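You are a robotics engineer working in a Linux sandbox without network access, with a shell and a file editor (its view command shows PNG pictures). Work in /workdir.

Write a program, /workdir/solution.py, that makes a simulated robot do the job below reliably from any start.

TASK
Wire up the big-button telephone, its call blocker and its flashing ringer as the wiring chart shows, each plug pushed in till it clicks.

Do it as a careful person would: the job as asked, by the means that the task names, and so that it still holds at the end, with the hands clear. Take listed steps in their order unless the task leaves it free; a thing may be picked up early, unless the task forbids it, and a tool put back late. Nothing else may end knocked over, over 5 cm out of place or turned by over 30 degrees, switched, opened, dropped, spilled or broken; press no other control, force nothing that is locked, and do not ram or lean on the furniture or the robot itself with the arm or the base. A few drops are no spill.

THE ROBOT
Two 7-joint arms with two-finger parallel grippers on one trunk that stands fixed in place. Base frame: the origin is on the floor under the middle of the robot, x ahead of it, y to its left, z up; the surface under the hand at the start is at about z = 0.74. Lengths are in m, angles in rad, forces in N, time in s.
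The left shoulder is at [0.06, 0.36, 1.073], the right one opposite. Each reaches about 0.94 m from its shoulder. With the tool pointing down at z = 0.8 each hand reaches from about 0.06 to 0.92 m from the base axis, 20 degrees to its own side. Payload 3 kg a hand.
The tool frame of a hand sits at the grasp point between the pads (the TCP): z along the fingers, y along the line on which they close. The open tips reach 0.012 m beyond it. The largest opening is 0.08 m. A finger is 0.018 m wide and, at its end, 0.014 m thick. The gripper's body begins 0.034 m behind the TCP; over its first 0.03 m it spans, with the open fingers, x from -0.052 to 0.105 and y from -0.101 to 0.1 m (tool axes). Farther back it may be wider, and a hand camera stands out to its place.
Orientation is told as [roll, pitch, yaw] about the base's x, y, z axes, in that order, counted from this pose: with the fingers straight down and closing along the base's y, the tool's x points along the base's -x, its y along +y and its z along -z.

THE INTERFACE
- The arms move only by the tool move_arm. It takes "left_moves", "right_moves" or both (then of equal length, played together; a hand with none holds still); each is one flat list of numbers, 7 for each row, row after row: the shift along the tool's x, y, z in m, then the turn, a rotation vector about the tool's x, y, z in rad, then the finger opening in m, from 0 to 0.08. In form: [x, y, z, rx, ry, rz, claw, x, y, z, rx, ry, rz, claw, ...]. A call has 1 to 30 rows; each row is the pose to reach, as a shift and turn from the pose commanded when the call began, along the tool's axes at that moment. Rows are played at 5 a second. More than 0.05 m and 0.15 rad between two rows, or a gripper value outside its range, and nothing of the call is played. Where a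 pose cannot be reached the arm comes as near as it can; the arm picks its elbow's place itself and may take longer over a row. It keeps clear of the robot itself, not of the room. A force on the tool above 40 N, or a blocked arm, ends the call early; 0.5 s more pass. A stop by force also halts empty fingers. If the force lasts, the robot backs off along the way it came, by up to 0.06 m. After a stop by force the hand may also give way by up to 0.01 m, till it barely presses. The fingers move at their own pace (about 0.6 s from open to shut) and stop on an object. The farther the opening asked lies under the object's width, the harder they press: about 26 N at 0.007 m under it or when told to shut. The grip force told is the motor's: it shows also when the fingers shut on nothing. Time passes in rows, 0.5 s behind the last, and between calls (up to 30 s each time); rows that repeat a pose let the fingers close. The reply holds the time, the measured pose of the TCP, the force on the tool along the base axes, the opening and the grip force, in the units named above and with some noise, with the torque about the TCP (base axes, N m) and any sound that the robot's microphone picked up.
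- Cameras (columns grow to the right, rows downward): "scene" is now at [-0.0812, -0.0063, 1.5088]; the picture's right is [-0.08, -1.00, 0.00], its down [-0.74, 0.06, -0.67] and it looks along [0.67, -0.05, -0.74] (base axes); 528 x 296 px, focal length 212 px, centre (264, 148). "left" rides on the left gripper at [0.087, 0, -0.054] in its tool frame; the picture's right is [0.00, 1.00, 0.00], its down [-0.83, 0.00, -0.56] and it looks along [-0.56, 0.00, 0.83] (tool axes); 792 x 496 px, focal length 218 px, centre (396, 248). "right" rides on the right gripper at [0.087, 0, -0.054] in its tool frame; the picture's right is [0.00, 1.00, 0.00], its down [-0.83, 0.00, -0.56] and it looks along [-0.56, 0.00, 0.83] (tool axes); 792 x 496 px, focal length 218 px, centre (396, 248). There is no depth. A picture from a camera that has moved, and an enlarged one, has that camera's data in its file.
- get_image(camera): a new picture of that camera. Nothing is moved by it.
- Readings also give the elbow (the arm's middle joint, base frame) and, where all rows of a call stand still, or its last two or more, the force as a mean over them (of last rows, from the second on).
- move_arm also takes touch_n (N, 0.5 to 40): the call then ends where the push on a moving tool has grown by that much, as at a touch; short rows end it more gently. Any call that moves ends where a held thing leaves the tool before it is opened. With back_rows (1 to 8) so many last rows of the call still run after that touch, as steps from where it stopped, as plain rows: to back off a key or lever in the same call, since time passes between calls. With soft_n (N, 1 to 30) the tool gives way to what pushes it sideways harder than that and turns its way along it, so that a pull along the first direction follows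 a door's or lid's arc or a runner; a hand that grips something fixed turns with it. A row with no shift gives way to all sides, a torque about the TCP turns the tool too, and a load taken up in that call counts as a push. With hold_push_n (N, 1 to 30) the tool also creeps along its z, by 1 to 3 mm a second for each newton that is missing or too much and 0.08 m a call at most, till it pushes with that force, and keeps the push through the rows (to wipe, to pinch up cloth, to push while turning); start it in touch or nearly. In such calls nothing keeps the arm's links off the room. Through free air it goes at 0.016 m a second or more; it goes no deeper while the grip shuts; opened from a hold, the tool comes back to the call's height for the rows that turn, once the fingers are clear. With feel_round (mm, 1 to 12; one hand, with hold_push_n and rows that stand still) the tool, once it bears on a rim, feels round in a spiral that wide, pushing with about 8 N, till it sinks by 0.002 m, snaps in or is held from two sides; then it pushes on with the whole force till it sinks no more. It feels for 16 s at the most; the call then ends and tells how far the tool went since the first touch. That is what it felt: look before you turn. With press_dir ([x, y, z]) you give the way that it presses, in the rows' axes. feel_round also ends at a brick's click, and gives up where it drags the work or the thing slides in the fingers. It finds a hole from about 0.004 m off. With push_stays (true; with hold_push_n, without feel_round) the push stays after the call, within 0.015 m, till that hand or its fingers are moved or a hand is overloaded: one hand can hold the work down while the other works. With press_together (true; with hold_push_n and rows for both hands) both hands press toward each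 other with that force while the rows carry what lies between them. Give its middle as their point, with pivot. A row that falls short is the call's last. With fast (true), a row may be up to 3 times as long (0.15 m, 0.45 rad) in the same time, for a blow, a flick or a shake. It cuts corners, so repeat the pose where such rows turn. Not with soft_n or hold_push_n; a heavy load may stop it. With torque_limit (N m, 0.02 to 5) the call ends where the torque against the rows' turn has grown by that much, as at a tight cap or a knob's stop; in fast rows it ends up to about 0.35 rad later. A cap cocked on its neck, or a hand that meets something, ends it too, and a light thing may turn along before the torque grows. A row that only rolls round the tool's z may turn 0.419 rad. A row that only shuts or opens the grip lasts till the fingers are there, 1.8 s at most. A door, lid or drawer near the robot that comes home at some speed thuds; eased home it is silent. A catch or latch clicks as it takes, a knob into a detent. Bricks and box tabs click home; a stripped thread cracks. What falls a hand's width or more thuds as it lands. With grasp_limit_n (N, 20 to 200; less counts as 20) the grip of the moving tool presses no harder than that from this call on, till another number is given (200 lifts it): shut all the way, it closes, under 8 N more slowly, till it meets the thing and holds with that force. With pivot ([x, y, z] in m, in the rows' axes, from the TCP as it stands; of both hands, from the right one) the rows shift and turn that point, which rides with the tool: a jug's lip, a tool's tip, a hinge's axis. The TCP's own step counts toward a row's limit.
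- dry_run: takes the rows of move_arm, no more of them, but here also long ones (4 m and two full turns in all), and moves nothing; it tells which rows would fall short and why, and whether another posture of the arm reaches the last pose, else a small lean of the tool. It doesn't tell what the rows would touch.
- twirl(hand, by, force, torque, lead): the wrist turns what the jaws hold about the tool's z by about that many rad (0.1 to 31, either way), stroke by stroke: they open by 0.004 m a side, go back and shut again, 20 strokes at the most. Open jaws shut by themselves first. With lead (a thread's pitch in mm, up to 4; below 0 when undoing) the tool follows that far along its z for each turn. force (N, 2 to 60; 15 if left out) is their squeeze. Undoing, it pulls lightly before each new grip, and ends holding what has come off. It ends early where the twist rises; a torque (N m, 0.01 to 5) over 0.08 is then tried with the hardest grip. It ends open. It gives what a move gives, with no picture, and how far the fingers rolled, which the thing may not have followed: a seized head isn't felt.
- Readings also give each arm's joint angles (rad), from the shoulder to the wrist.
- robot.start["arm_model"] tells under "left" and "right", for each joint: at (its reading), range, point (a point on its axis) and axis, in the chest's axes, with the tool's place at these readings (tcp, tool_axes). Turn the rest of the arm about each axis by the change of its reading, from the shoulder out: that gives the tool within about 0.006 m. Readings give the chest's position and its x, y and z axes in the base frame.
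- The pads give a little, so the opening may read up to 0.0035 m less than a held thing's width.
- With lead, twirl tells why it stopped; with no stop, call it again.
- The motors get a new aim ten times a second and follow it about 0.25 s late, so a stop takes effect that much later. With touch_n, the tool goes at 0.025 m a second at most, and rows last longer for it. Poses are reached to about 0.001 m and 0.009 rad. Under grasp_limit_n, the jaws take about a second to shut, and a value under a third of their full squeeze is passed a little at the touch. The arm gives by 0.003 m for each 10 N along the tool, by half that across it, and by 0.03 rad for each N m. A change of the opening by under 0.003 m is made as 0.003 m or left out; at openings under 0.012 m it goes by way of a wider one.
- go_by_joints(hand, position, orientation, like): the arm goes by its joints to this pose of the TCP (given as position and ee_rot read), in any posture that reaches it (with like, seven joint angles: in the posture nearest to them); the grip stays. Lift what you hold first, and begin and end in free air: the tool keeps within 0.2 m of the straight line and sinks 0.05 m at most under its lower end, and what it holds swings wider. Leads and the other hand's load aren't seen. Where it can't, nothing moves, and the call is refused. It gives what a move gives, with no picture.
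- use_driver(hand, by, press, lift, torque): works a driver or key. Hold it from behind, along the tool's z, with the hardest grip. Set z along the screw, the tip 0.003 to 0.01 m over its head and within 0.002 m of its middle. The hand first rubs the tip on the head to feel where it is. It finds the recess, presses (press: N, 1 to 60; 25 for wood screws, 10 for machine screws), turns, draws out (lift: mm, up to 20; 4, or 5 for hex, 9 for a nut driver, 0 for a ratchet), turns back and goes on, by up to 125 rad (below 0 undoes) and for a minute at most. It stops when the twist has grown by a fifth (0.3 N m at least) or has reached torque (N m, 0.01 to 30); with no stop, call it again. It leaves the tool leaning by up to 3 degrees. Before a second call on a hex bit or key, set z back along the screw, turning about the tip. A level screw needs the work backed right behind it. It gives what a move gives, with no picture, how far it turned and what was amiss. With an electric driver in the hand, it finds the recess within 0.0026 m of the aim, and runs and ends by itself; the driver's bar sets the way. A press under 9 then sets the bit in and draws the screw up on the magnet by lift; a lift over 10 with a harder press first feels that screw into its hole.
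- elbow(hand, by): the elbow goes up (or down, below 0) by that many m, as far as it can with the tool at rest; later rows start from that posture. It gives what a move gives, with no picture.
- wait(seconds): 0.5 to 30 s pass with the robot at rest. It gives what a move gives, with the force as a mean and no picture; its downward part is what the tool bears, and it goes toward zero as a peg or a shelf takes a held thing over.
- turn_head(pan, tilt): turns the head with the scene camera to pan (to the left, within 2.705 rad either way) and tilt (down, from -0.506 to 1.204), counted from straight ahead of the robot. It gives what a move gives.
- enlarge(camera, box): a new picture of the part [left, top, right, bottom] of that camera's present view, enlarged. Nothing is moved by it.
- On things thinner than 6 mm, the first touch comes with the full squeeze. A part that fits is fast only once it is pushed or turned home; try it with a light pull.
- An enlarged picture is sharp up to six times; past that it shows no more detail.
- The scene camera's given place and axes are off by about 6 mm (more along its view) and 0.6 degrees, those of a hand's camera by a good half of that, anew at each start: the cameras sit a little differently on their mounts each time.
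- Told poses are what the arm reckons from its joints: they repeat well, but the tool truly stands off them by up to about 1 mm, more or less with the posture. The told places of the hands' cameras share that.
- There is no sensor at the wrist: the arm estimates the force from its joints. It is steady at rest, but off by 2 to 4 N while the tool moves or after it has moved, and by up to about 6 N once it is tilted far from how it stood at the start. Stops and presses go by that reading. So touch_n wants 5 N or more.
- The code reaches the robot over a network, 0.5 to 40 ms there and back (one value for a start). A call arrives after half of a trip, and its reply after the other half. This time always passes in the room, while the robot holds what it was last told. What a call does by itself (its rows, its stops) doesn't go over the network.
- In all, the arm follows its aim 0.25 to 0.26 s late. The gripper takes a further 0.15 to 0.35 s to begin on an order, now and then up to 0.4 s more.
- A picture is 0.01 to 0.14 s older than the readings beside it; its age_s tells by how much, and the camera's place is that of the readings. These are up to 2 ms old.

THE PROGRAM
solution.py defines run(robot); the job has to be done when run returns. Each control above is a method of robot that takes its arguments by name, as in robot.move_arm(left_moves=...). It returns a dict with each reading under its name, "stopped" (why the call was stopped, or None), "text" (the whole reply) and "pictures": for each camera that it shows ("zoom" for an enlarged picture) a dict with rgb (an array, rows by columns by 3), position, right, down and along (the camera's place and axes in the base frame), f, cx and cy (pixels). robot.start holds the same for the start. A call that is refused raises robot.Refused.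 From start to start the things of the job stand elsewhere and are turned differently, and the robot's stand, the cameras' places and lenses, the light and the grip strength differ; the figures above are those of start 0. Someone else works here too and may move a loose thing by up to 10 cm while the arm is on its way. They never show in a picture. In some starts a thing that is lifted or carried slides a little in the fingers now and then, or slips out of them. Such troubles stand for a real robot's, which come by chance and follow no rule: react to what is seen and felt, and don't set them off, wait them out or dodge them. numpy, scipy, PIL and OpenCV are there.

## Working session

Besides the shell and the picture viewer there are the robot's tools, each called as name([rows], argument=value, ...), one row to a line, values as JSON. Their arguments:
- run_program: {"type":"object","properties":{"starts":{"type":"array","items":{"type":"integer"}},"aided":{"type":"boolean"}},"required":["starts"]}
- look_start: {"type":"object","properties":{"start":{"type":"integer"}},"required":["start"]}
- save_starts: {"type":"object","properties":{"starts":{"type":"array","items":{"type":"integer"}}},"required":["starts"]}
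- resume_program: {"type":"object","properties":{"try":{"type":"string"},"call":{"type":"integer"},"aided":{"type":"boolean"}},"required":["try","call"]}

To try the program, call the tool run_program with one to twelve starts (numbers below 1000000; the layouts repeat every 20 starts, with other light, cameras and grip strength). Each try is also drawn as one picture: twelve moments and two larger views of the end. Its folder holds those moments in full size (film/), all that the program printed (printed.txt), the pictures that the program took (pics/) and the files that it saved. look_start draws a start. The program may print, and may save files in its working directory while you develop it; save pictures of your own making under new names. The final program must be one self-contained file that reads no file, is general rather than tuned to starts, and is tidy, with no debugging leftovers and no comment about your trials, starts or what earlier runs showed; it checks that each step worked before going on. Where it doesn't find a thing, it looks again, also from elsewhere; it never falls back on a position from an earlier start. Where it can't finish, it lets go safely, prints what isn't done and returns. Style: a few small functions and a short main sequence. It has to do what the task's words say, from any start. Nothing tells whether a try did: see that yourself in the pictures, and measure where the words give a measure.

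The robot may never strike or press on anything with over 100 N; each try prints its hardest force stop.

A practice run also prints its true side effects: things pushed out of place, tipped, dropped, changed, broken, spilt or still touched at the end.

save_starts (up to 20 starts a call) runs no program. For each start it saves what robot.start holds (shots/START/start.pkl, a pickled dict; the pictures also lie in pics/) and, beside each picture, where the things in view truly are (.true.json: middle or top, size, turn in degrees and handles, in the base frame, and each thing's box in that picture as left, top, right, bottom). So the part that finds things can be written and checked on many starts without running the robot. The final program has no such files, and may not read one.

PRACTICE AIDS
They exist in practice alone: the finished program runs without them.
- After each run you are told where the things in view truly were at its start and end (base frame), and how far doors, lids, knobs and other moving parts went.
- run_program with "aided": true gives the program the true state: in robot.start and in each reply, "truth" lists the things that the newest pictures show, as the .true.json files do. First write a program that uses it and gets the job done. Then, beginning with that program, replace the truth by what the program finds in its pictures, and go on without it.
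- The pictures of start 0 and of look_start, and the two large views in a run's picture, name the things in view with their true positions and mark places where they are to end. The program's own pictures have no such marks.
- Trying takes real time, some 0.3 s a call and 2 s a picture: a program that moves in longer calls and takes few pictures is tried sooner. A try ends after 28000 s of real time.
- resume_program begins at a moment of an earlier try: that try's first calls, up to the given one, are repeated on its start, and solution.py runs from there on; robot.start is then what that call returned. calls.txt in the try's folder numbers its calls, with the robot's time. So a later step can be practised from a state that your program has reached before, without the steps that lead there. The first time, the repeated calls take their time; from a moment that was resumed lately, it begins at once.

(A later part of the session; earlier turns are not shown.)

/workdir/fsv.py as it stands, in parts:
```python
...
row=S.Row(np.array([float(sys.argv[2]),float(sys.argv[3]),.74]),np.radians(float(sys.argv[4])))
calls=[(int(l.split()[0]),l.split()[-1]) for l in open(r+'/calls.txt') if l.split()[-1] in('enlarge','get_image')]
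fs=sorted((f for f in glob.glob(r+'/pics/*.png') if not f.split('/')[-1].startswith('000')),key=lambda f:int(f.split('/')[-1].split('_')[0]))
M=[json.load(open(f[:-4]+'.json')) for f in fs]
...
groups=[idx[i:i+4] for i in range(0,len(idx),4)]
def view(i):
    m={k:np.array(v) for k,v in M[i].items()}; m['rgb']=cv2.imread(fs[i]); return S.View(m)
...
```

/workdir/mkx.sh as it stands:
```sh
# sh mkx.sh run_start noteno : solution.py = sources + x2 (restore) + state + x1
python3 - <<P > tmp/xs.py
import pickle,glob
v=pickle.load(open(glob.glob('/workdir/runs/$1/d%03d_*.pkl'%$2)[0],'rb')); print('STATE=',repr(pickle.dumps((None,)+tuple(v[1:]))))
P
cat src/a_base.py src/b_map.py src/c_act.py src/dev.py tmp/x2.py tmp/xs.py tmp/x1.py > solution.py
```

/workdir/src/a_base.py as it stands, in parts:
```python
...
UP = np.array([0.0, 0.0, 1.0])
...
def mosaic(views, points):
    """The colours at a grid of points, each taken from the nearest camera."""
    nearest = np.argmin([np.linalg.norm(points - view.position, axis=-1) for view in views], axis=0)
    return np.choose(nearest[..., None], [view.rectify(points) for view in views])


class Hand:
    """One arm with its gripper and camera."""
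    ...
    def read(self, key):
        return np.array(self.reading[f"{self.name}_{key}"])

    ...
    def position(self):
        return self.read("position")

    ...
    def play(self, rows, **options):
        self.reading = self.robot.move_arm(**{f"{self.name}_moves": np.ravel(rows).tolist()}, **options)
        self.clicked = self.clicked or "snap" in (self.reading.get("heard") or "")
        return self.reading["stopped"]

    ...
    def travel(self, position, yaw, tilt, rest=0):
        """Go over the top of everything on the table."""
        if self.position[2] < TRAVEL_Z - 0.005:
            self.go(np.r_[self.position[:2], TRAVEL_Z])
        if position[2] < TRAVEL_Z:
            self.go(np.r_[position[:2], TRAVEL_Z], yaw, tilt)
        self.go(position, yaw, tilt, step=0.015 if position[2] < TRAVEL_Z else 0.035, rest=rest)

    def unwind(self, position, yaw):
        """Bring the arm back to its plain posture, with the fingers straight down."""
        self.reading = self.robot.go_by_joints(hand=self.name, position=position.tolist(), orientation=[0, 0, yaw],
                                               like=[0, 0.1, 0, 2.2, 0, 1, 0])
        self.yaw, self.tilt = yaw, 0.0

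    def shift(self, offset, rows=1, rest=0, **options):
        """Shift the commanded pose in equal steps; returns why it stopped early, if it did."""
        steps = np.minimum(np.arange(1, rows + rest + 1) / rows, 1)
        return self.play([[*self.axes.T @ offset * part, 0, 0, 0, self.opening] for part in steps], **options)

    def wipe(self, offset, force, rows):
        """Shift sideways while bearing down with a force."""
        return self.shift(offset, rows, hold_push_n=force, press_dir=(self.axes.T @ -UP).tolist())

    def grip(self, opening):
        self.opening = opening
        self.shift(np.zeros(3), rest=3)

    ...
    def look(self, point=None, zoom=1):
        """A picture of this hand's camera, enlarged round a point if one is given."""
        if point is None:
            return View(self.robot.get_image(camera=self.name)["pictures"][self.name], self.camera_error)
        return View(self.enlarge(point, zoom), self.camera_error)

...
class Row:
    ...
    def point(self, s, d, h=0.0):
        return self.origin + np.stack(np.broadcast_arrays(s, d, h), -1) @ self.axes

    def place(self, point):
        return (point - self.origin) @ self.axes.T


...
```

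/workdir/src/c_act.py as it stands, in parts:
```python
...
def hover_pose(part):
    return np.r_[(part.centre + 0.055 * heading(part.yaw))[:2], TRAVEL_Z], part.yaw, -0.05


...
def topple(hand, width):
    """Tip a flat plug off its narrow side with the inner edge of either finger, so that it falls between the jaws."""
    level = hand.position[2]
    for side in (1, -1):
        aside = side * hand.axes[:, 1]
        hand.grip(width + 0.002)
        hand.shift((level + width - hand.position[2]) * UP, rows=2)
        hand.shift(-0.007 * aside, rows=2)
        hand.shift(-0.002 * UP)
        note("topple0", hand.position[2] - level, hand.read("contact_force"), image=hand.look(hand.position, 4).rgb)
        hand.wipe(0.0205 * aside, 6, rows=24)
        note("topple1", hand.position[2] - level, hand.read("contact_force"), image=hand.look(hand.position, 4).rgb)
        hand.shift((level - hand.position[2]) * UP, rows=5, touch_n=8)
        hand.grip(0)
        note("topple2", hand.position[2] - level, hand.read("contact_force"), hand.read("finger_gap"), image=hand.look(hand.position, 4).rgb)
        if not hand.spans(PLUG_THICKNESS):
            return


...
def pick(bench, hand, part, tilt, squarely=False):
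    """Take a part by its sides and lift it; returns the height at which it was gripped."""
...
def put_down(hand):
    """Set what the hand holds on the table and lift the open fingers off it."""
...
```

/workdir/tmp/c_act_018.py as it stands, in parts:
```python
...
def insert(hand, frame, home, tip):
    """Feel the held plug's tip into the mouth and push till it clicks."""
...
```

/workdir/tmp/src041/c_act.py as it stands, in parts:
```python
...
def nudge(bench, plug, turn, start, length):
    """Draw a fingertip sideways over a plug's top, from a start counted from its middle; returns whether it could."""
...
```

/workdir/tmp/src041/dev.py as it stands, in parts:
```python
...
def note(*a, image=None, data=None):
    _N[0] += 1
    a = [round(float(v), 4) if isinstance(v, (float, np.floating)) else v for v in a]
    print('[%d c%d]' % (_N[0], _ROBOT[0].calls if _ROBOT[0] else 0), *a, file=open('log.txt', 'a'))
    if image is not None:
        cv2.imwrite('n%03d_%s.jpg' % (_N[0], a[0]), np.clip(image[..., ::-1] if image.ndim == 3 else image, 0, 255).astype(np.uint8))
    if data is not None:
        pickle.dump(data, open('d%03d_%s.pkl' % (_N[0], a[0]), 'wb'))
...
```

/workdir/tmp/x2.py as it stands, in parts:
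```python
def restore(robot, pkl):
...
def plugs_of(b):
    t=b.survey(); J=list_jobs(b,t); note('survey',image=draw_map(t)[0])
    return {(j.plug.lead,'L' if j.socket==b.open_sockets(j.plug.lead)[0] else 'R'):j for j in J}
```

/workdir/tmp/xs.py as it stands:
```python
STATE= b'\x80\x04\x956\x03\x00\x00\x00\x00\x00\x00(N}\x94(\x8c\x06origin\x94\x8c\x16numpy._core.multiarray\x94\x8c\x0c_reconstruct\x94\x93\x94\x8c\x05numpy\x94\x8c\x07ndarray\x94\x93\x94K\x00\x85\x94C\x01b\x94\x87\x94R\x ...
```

```bash
cd /workdir && cat > tmp/t12.py <<'P'
import sys,glob,cv2,numpy as np
fs=sorted(glob.glob(f'/workdir/runs/{sys.argv[1]}/n*_topple*.jpg'))[:12]
ims=[]
for f in fs:
    im=cv2.resize(cv2.imread(f)[40:460,146:646],(390,328)); cv2.putText(im,f.split('/n')[-1][:-4],(2,14),0,.5,(255,255,0),1); ims.append(im)
n=int(sys.argv[2])
while len(ims)%n: ims.append(ims[0]*0)
cv2.imwrite('/workdir/tmp/v.png',np.vstack([np.hstack(ims[i:i+n]) for i in range(0,len(ims),n)]))
P
python3 tmp/t12.py 043_start251 3; sed -n '23,25p' runs/043_start251/log.txt | cut -c1-150
```

```text
[23 c70] SETBACK the fingers did not close on the white lead
[24 c76] unwind left [ 1.644 -0.232 -1.18   2.546 -0.33   0.71   0.782]
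[25 c83] phone 0.6011 [ 0.5099 -0.003   0.    ] 0.0175
```

View /workdir/tmp/v.png

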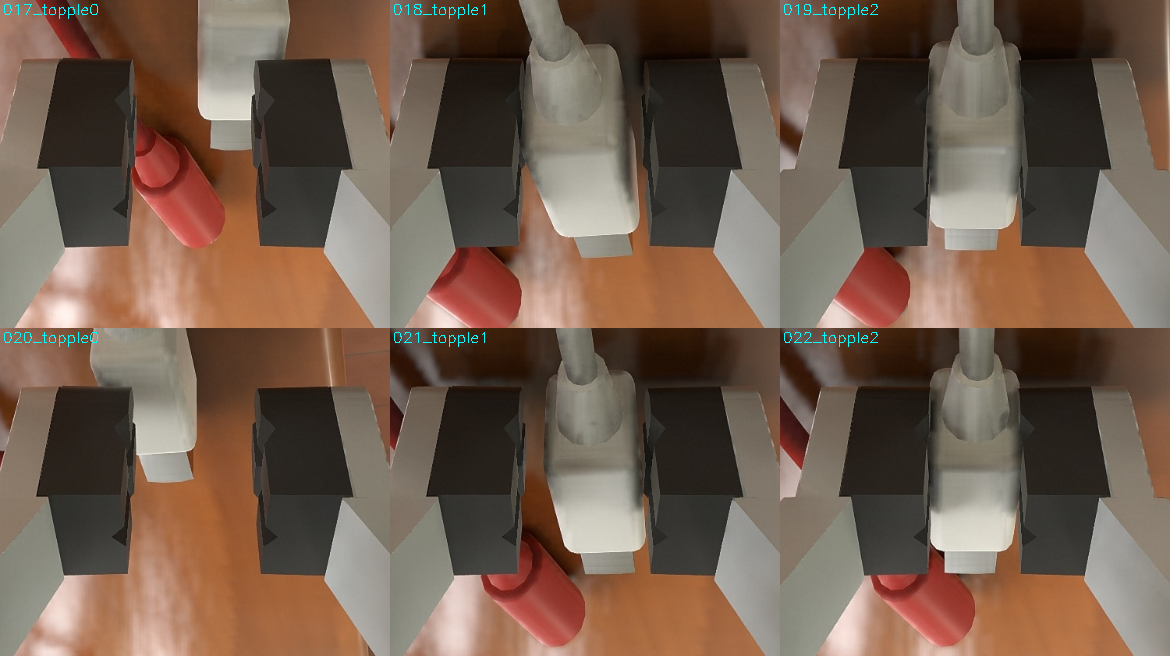

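```bash
cd /workdir && python3 - <<'P'
p='src/c_act.py'; t=open(p).read()
t=t.replace('''        hand.shift(-0.007 * aside, rows=2)
        hand.shift(-0.002 * UP)
''','''        hand.shift(-0.008 * aside, rows=2)
        hand.wipe(0 * aside, 6, rows=5)
''').replace('hand.wipe(0.0205 * aside, 6, rows=24)','hand.wipe(0.0215 * aside, 6, rows=24)')
open(p,'w').write(t)
P
cat > tmp/x1.py <<'P'
def run(robot):
    b=restore(robot,STATE)
    for key,h in ((('white','R'),1),(('white','L'),0)):
        try:
            J=plugs_of(b); pick(b,b.hands[h],J[key].plug,0.12); note('picked'); put_down(b.hands[h])
        except Setback as e:
            note('SETBACK',e); [put_down(h) for h in b.hands]
P
sh mkx.sh 037_start171 167
```

```text
(no output)
```

resume_program(try="042_start251", call=1000)

```text
start 251: the program ran to its end; ended at 1721 s after 81 calls; force stops 0; side effects: none; picture: runs/044_start251/film.png
truly, at the start (base frame, m): grey telephone lead middle [0.62, 0.225, 0.743]; grey lead plug middle [0.595, 0.376, 0.746], turned 6.0 degrees; grey lead plug middle [0.653, 0.075, 0.746], turned -167.0 degrees; white telephone lead middle [0.569, 0.014, 0.743]; white lead plug middle [0.495, 0.261, 0.746], turned 12.0 degrees; white lead plug middle [0.651, -0.231, 0.746], turned -164.0 degrees; blue telephone lead middle [0.56, -0.165, 0.743]; blue lead plug middle [0.534, 0.001, 0.746], turned 14.0 degrees; blue lead plug middle [0.566, -0.333, 0.746], turned 179.0 degrees; black telephone lead middle [0.632, 0.021, 0.743]; black lead plug middle [0.633, 0.178, 0.746], turned -4.0 degrees; black lead plug middle [0.638, -0.135, 0.746], turned -178.0 degrees; red telephone lead middle [0.563, -0.03, 0.744]; red lead plug middle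 [0.596, 0.272, 0.746], turned -6.0 degrees; red lead plug middle [0.527, -0.332, 0.746], turned 177.0 degrees; big-button telephone handset middle [0.773, -0.114, 0.815], turned -87.0 degrees
truly, at the end (base frame, m): grey telephone lead middle [0.557, 0.394, 0.764]; grey lead plug middle [0.637, 0.451, 0.77], turned -90.0 degrees; grey lead plug middle [0.642, 0.346, 0.77], turned -87.0 degrees; white telephone lead middle [0.508, -0.081, 0.746]; white lead plug middle [0.454, 0.163, 0.747], turned 10.0 degrees; white lead plug middle [0.56, -0.328, 0.747], turned 146.0 degrees; blue telephone lead middle [0.584, -0.182, 0.756]; blue lead plug middle [0.666, -0.104, 0.77], turned -87.0 degrees; blue lead plug middle [0.673, -0.241, 0.77], turned -87.0 degrees; black telephone lead middle [0.565, 0.198, 0.761]; black lead plug middle [0.645, 0.254, 0.77], turned -88.0 degrees; black lead plug middle [0.65, 0.159, 0.77], turned -87.0 degrees; red telephone lead middle [0.53, -0.087, 0.745]; red lead plug middle [0.472, 0.212, 0.746], turned -170.0 degrees; red lead plug middle [0.522, -0.382, 0.746], turned -21.0 degrees; big-button telephone handset middle [0.775, -0.114, 0.815], turned -87.0 degrees
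```

```bash
cd /workdir; grep -vE "socket|phone 0|doubt|meet|\] close|unwind" runs/044_start251/log.txt | cut -c1-160; python3 tmp/t12.py 044_start251 3
```

```text
[2 c14] survey
[4 c22] grip 0.0019 0.0 0.0122 24.8 [0.7667 0.1397 0.0157]
[5 c27] topple0 0.0115 [-0.6  0.3  5. ]
[6 c29] topple1 0.0079 [-0.5 -1.8  4.4]
[7 c32] topple2 0.0111 [-0.5  0.1 11.8] 0.0072
[8 c32] SETBACK the fingers did not close on the white lead
[10 c48] survey
[12 c56] grip 0.0027 0.0 0.0115 25.2 [0.2888 0.2107 0.0158]
[13 c61] topple0 0.012 [ 1.3 -1.   2.3]
[14 c63] topple1 0.0002 [ 0.5 -0.8  1.2]
[15 c66] topple2 0.0003 [ 0.7 -0.9  1.1] 0.0115
[16 c71] topple0 0.0114 [ 1.2 -1.4  5.6]
[17 c73] topple1 0.0022 [ 0.4 -1.2  0.7]
[18 c76] topple2 0.0 [ 0.7 -1.2  0.5] 0.0119
[19 c76] SETBACK the fingers did not close on the white lead
```

View /workdir/tmp/v.png

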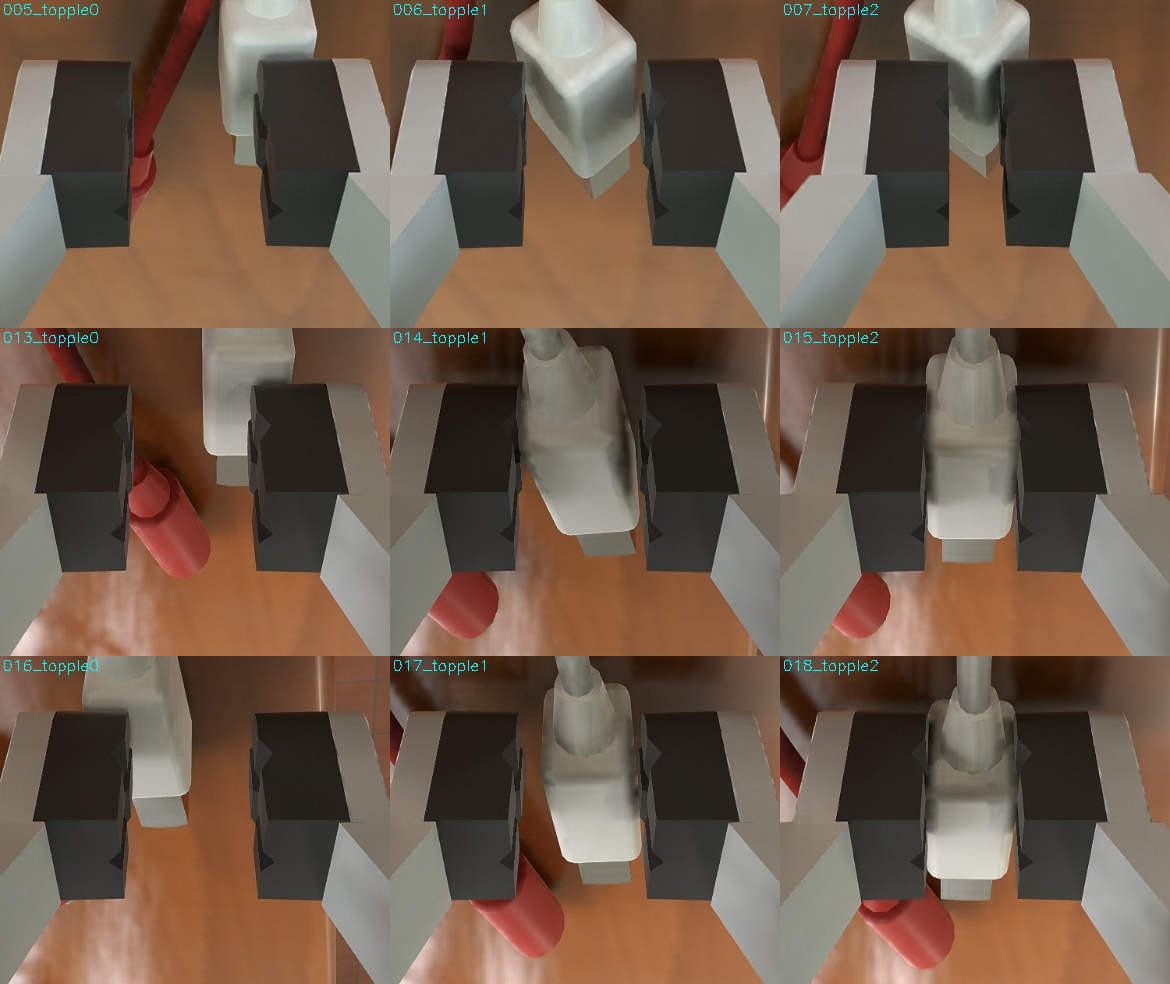

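```bash
cd /workdir && python3 - <<'P'
p='src/c_act.py'; t=open(p).read()
a=t.index('        hand.grip(width + 0.002)'); b=t.index('        hand.grip(0)\n        note("topple2"')
t=t[:a]+'''        hand.grip(0.024)
        hand.shift((level + width - hand.position[2]) * UP, rows=2)
        hand.shift(-0.009 * aside, rows=2)
        hand.wipe(0 * aside, 8, rows=6)
        note("topple0", hand.position[2] - level, hand.read("contact_force"), image=hand.look(hand.position, 4).rgb)
        hand.wipe(0.019 * aside, 8, rows=24)
        note("topple1", hand.position[2] - level, hand.read("contact_force"), image=hand.look(hand.position, 4).rgb)
        hand.shift((level - hand.position[2]) * UP, rows=5, touch_n=8)
        note("topple1", hand.position[2] - level, hand.read("contact_force"), image=hand.look(hand.position, 4).rgb)
'''+t[b:]
open(p,'w').write(t)
P
sh mkx.sh 037_start171 167
```

```text
(no output)
```

resume_program(try="042_start251", call=1000)

```text
start 251: the program ran to its end; ended at 1737 s after 95 calls; force stops 0; side effects: none; picture: runs/045_start251/film.png
truly, at the start (base frame, m): grey telephone lead middle [0.62, 0.225, 0.743]; grey lead plug middle [0.595, 0.376, 0.746], turned 6.0 degrees; grey lead plug middle [0.653, 0.075, 0.746], turned -167.0 degrees; white telephone lead middle [0.569, 0.014, 0.743]; white lead plug middle [0.495, 0.261, 0.746], turned 12.0 degrees; white lead plug middle [0.651, -0.231, 0.746], turned -164.0 degrees; blue telephone lead middle [0.56, -0.165, 0.743]; blue lead plug middle [0.534, 0.001, 0.746], turned 14.0 degrees; blue lead plug middle [0.566, -0.333, 0.746], turned 179.0 degrees; black telephone lead middle [0.632, 0.021, 0.743]; black lead plug middle [0.633, 0.178, 0.746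], turned -4.0 degrees; black lead plug middle [0.638, -0.135, 0.746], turned -178.0 degrees; red telephone lead middle [0.563, -0.03, 0.744]; red lead plug middle [0.596, 0.272, 0.746], turned -6.0 degrees; red lead plug middle [0.527, -0.332, 0.746], turned 177.0 degrees; big-button telephone handset middle [0.773, -0.114, 0.815], turned -87.0 degrees
truly, at the end (base frame, m): grey telephone lead middle [0.557, 0.394, 0.764]; grey lead plug middle [0.637, 0.451, 0.77], turned -90.0 degrees; grey lead plug middle [0.642, 0.346, 0.77], turned -87.0 degrees; white telephone lead middle [0.508, -0.082, 0.746]; white lead plug middle [0.455, 0.161, 0.747], turned 9.0 degrees; white lead plug middle [0.55, -0.329, 0.747], turned 136.0 degrees; blue telephone lead middle [0.583, -0.182, 0.757]; blue lead plug middle [0.666, -0.104, 0.77], turned -87.0 degrees; blue lead plug middle [0.673, -0.241, 0.77], turned -87.0 degrees; black telephone lead middle [0.565, 0.198, 0.761]; black lead plug middle [0.645, 0.254, 0.77], turned -88.0 degrees; black lead plug middle [0.65, 0.159, 0.77], turned -87.0 degrees; red telephone lead middle [0.527, -0.085, 0.745]; red lead plug middle [0.471, 0.214, 0.746], turned -169.0 degrees; red lead plug middle [0.522, -0.383, 0.746], turned -13.0 degrees; big-button telephone handset middle [0.775, -0.114, 0.815], turned -87.0 degrees
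```

```bash
cd /workdir; grep -vE "socket|phone 0|doubt|meet|\] close|unwind" runs/045_start251/log.txt | cut -c1-160; python3 tmp/t12.py 045_start251 4
```

```text
[2 c14] survey
[4 c22] grip 0.0023 0.0 0.0122 24.8 [0.7658 0.1388 0.0156]
[5 c27] topple0 0.0117 [-1.5  0.4  7.6]
[6 c29] topple1 0.0 [-4.3 -0.9  7.1]
[7 c31] topple1 0.0 [-4.2 -0.9  7. ]
[8 c33] topple2 0.0 [-4.3 -0.7  7.2] 0.0115
[9 c38] topple0 0.0113 [-2.   0.2  6.6]
[10 c40] topple1 -0.0006 [2.9 0.2 8. ]
[11 c42] topple1 -0.0005 [2.8 0.2 6.2]
[12 c44] topple2 -0.0003 [-0.6 -0.6  9.6] 0.0119
[13 c44] SETBACK the fingers did not close on the white lead
[15 c60] survey
[17 c68] grip 0.0024 0.0 0.0119 25.3 [0.2898 0.2108 0.0154]
[18 c73] topple0 0.0119 [-1.9  0.4  9.5]
[19 c75] topple1 -0.0027 [4.3 0.8 5.7]
[20 c77] topple1 -0.0029 [ 0.  -0.3  1.5]
[21 c79] topple2 -0.0029 [ 0.7 -0.9  0. ] 0.0119
[22 c84] topple0 0.0114 [-0.9 -1.6  8.9]
[23 c86] topple1 -0.0027 [-1.1 -0.3  5.1]
[24 c88] topple1 -0.0016 [ 0.6 -0.3  0.3]
[25 c90] topple2 -0.0006 [ 1.  -1.2  0.3] 0.0115
[26 c90] SETBACK the fingers did not close on the white lead
```

View /workdir/tmp/v.png

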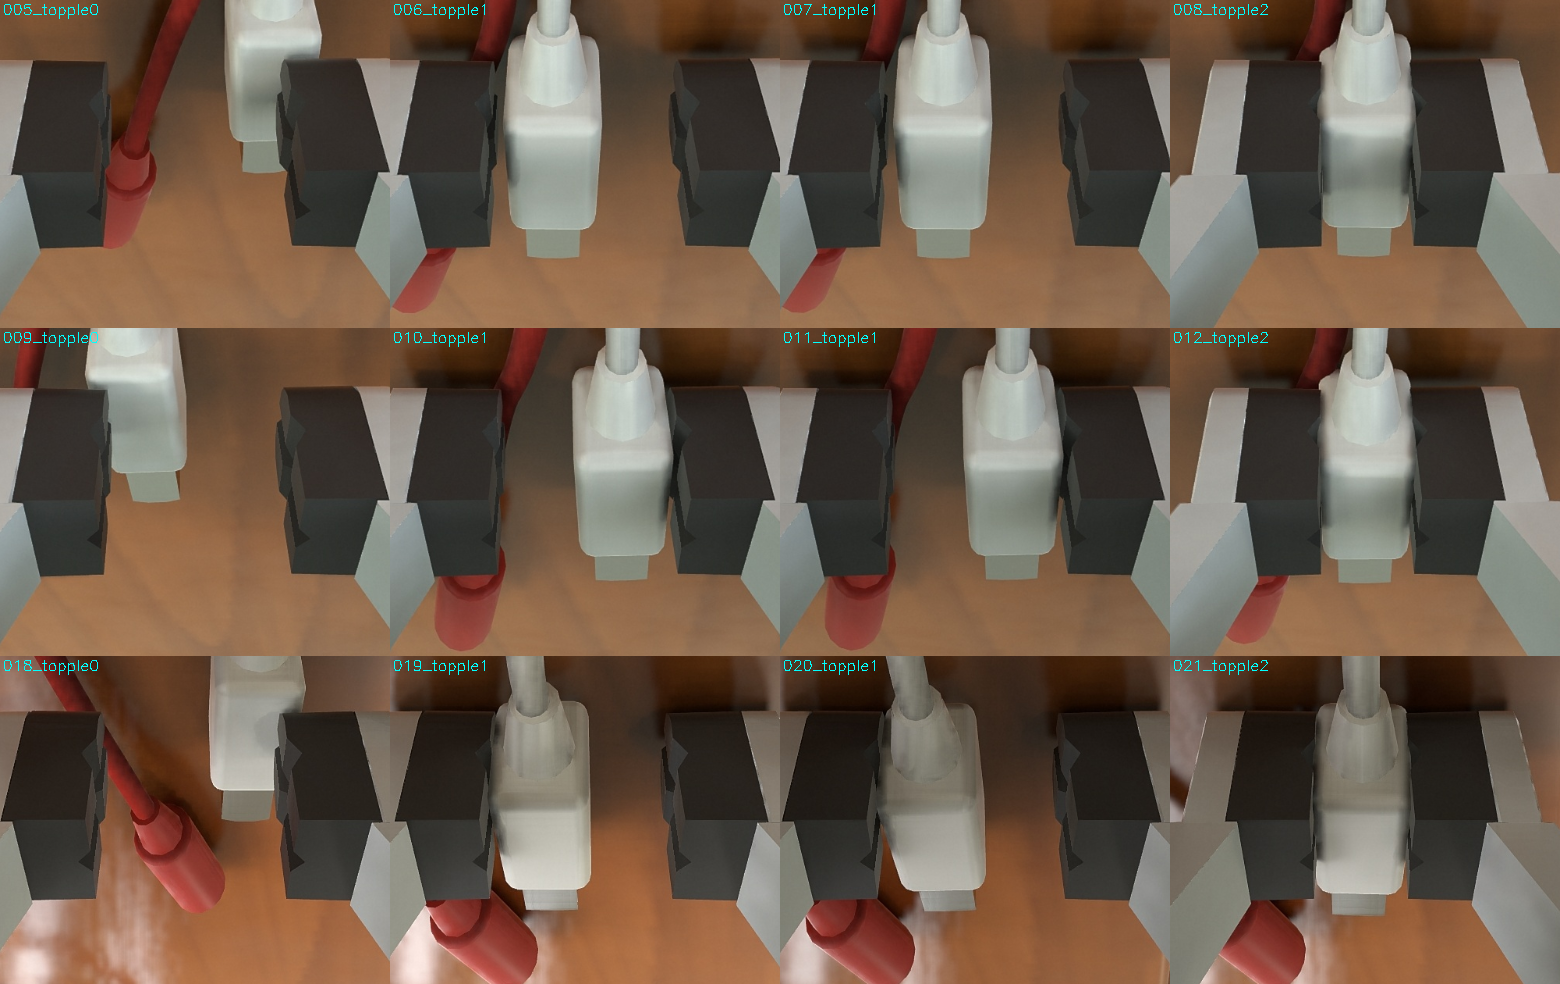

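```bash
cd /workdir && cat > tmp/t13.py <<'P'
import sys; sys.argv=['x','042_start251','0.648','0.451','2.8']; sys.path.insert(0,'/workdir')
from fsv import *
ims=[]
for n in (22,23,24,58,59,60):
    vs=[view(i) for i in groups[n]]
    im=S.mosaic(vs,row.point(np.arange(.13,.83,.0009)[None],np.arange(.06,.26,.0009)[:,None],.006)).astype(np.uint8).copy()
    cv2.putText(im,str(n),(2,14),0,.5,(255,255,255),1); im[-2:]=0; ims.append(im)
cv2.imwrite('/workdir/tmp/v.png',np.hstack([np.vstack(ims[:3]),np.vstack(ims[3:])]))
allc=[l.split() for l in open(r+'/calls.txt')]
for n in range(14,25):
    a,b=groups[n][-1],groups[n+1][0]
    seq=''.join({'move_arm':'m','enlarge':'E','get_image':'G','dry_run':'d','go_by_joints':'J'}[c[-1]] for c in allc[calls[a][0]:calls[b][0]])
    close=[i for i in range(a+1,b) if calls[i][1]=='enlarge' and M[i]['f']<400]
    print(n,calls[a][0],seq,[row.place(np.array(M[i]['position']))[:2].round(2).tolist() for i in close])
P
python3 tmp/t13.py
```

```text
14 460 dmmEmEmmEmmmmmmmmmmmmmmmmmmmmmmmmmmmmmmmmmE [[0.12, 0.2]]
15 511 mmmmmmmmmmmmmGmE []
16 533 dmEmmmmmmmmmmmmmmmGmE [[0.66, 0.12]]
17 560 dmmEmEmmEmmmmmmmmmmmmmmmmmmmmmmmmmmmmmmGmE [[0.75, 0.13]]
18 608 dmEmmmmmmmmmmmmmmE [[0.47, 0.15]]
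19 634 dmmEmEmmEmmmmmmmmmmmmmmGmE [[0.47, 0.15]]
20 666 dmEmmmmmmmmmmmmmmmGmE [[0.47, 0.15]]
21 693 dmEmmmmmmmmmmmmmmGmE [[0.52, 0.2]]
22 719 dmmEmEmmEmmmmmmmmmmmmmmmmmmmmmmmmmmmmmmmmmmmmmGmE [[0.52, 0.2]]
23 774 dmEmmmmmmmmmmmmmmmmE [[0.41, 0.09]]
24 802 dmEmmmmmmmmmmmdmEmmmmmmmmmmJmE [[0.36, 0.19], [0.34, 0.22]]
```

View /workdir/tmp/v.png

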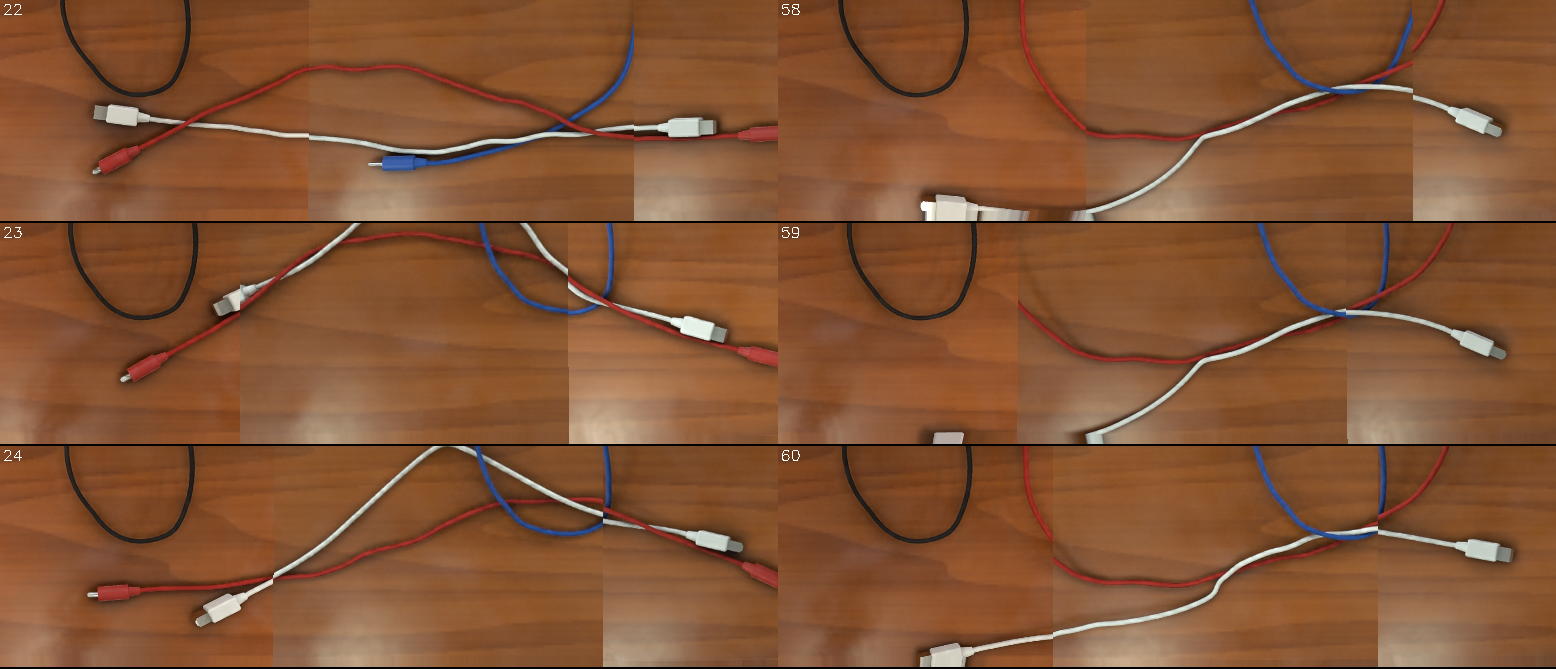

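```bash
cd /workdir && cp tmp/src041/*.py src/ && cat > tmp/x1.py <<'P'
def run(robot):
    global rise
    b=restore(robot,STATE)
    old=rise
    def rise(hand):
        note('toppleA',b.row.place(hand.position),hand.read('contact_force'),image=hand.look(hand.position-0.012*UP,2.6).rgb); old(hand)
    sh=Hand.shift
    def shift(self,offset,rows=1,rest=0,**o):
        r=sh(self,offset,rows,rest,**o)
        if 'hold_push_n' in o: note('toppleP',b.row.place(self.position),self.read('contact_force'),image=self.look(self.position-0.012*UP,2.6).rgb)
        return r
    Hand.shift=shift; rise=old
    for key,h,turn in ((('white','R'),1,1),(('white','R'),1,-1),(('white','R'),1,-1),(('white','R'),1,1)):
        try:
            J=plugs_of(b); p=J[key].plug; H=b.hands[h]
            note('nudged',key,turn,b.row.place(p.centre),nudge(b,p,turn*np.pi/2,0.002,0.04))
            H.travel(*hover_pose(p),rest=1); note('toppleE',image=H.look(p.centre,4).rgb)
        except Setback as e:
            note('SETBACK',e); [put_down(h) for h in b.hands]
P
sh mkx.sh 037_start171 167
```

```text
(no output)
```

resume_program(try="042_start251", call=1000)

```text
start 251: the program ran to its end; ended at 1761 s after 109 calls; force stops 0; side effects: none; picture: runs/046_start251/film.png
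truly, at the start (base frame, m): grey telephone lead middle [0.62, 0.225, 0.743]; grey lead plug middle [0.595, 0.376, 0.746], turned 6.0 degrees; grey lead plug middle [0.653, 0.075, 0.746], turned -167.0 degrees; white telephone lead middle [0.569, 0.014, 0.743]; white lead plug middle [0.495, 0.261, 0.746], turned 12.0 degrees; white lead plug middle [0.651, -0.231, 0.746], turned -164.0 degrees; blue telephone lead middle [0.56, -0.165, 0.743]; blue lead plug middle [0.534, 0.001, 0.746], turned 14.0 degrees; blue lead plug middle [0.566, -0.333, 0.746], turned 179.0 degrees; black telephone lead middle [0.632, 0.021, 0.743]; black lead plug middle [0.633, 0.178, 0.746], turned -4.0 degrees; black lead plug middle [0.638, -0.135, 0.746], turned -178.0 degrees; red telephone lead middle [0.563, -0.03, 0.744]; red lead plug middle [0.596, 0.272, 0.746], turned -6.0 degrees; red lead plug middle [0.527, -0.332, 0.746], turned 177.0 degrees; big-button telephone handset middle [0.773, -0.114, 0.815], turned -87.0 degrees
truly, at the end (base frame, m): grey telephone lead middle [0.557, 0.394, 0.764]; grey lead plug middle [0.637, 0.451, 0.77], turned -90.0 degrees; grey lead plug middle [0.642, 0.346, 0.77], turned -87.0 degrees; white telephone lead middle [0.509, -0.086, 0.746]; white lead plug middle [0.453, 0.156, 0.747], turned 9.0 degrees; white lead plug middle [0.568, -0.332, 0.748], turned 96.0 degrees; blue telephone lead middle [0.584, -0.183, 0.756]; black telephone lead middle [0.565, 0.198, 0.761]; black lead plug middle [0.645, 0.254, 0.77], turned -88.0 degrees; black lead plug middle [0.65, 0.159, 0.77], turned -87.0 degrees; red telephone lead middle [0.527, -0.089, 0.745]; red lead plug middle [0.473, 0.21, 0.746], turned -172.0 degrees; red lead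 plug middle [0.517, -0.386, 0.746], turned -18.0 degrees; big-button telephone handset middle [0.775, -0.114, 0.815], turned -87.0 degrees; big-button telephone middle [0.771, -0.054, 0.773], turned -87.0 degrees; wiring chart middle [0.947, 0.323, 0.873], turned -93.0 degrees
```

```bash
cd /workdir; grep -vE "socket|phone 0|doubt|meet|\] close|unwind|survey|toppleE" runs/046_start251/log.txt | cut -c1-120; python3 tmp/t12.py 046_start251 4; cp tmp/solution_041.py solution.py
```

```text
[3 c15] part white 0.002 -0.4
[5 c23] toppleP [0.7766 0.1012 0.0206] [-1.4  0.4 -0.3]
[6 c23] drag 0.0145 False
[7 c27] nudged ('white', 'R') 1 [0.769 0.14  0.006] True
[11 c41] part white 0.002 0.4
[13 c49] toppleP [0.7735 0.1685 0.0163] [-0.4 -0.7 -0.7]
[14 c49] drag 0.0144 False
[15 c53] nudged ('white', 'R') -1 [0.772  0.1309 0.006 ] True
[20 c68] part white 0.002 0.4
[22 c76] toppleP [0.773  0.1669 0.0176] [-0.2 -0.7 -0.4]
[23 c76] drag 0.0144 False
[24 c80] nudged ('white', 'R') -1 [0.774 0.13  0.006] True
[29 c95] part white 0.002 -0.4
[31 c103] toppleP [0.774  0.0896 0.0199] [-1.5  0.7 -0.2]
[32 c103] drag 0.0144 False
[33 c107] nudged ('white', 'R') 1 [0.773 0.129 0.006] True
```

View /workdir/tmp/v.png

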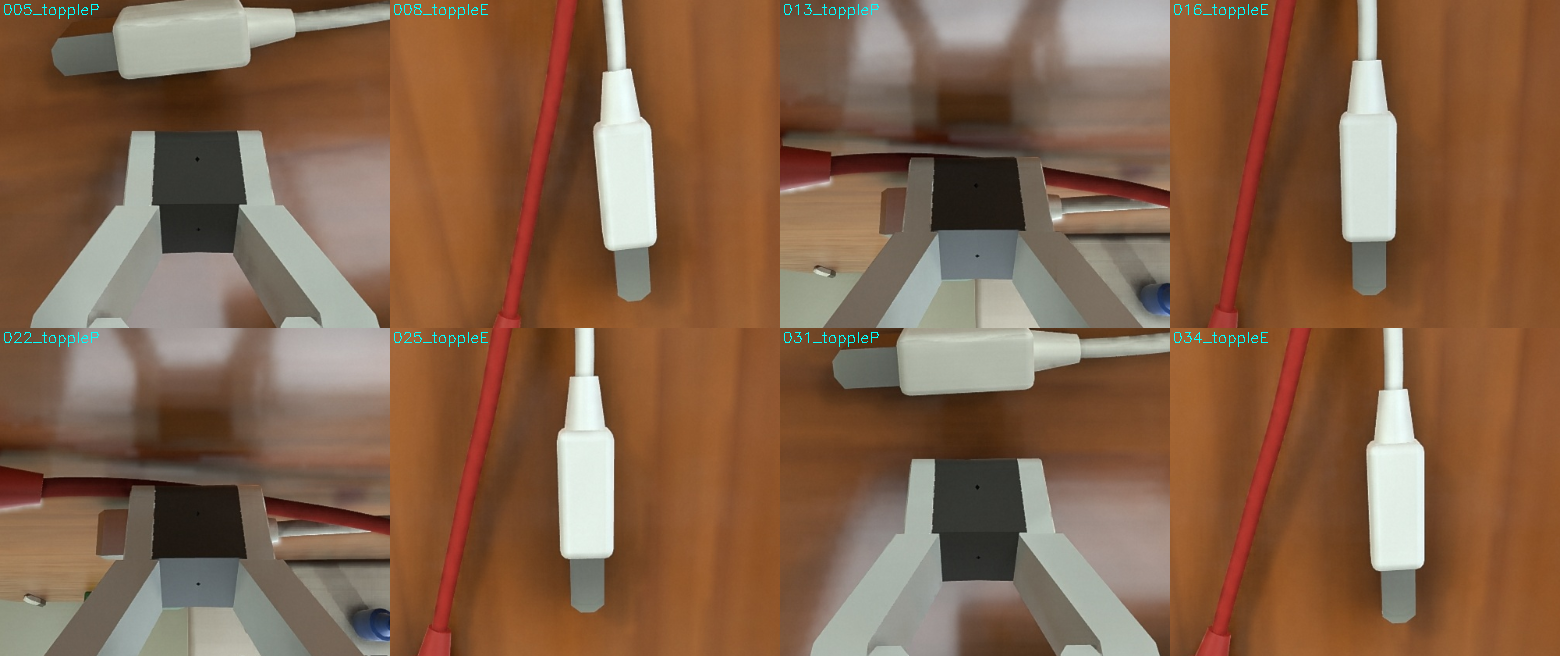

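```bash
cd /workdir && cmp solution.py runs/042_start251/solution.py && cmp solution.py runs/041_start202/solution.py && echo "same file as in runs 041 and 042" && python3 -m py_compile solution.py && wc -l solution.py; grep -nE "note\(|Spy|pickle|open\(|imwrite|truth|time\.sleep" solution.py; grep -n "print(" solution.py
```

```text
same file as in runs 041 and 042
1253 solution.py
1235:            print(f"Not done: the {socket.lead} lead is not plugged into {socket.name}.")
1237:            print(f"Not done: the {socket.lead} plug in {socket.name} has not clicked.")
1239:        print("Done: all ten plugs have clicked in.")
```

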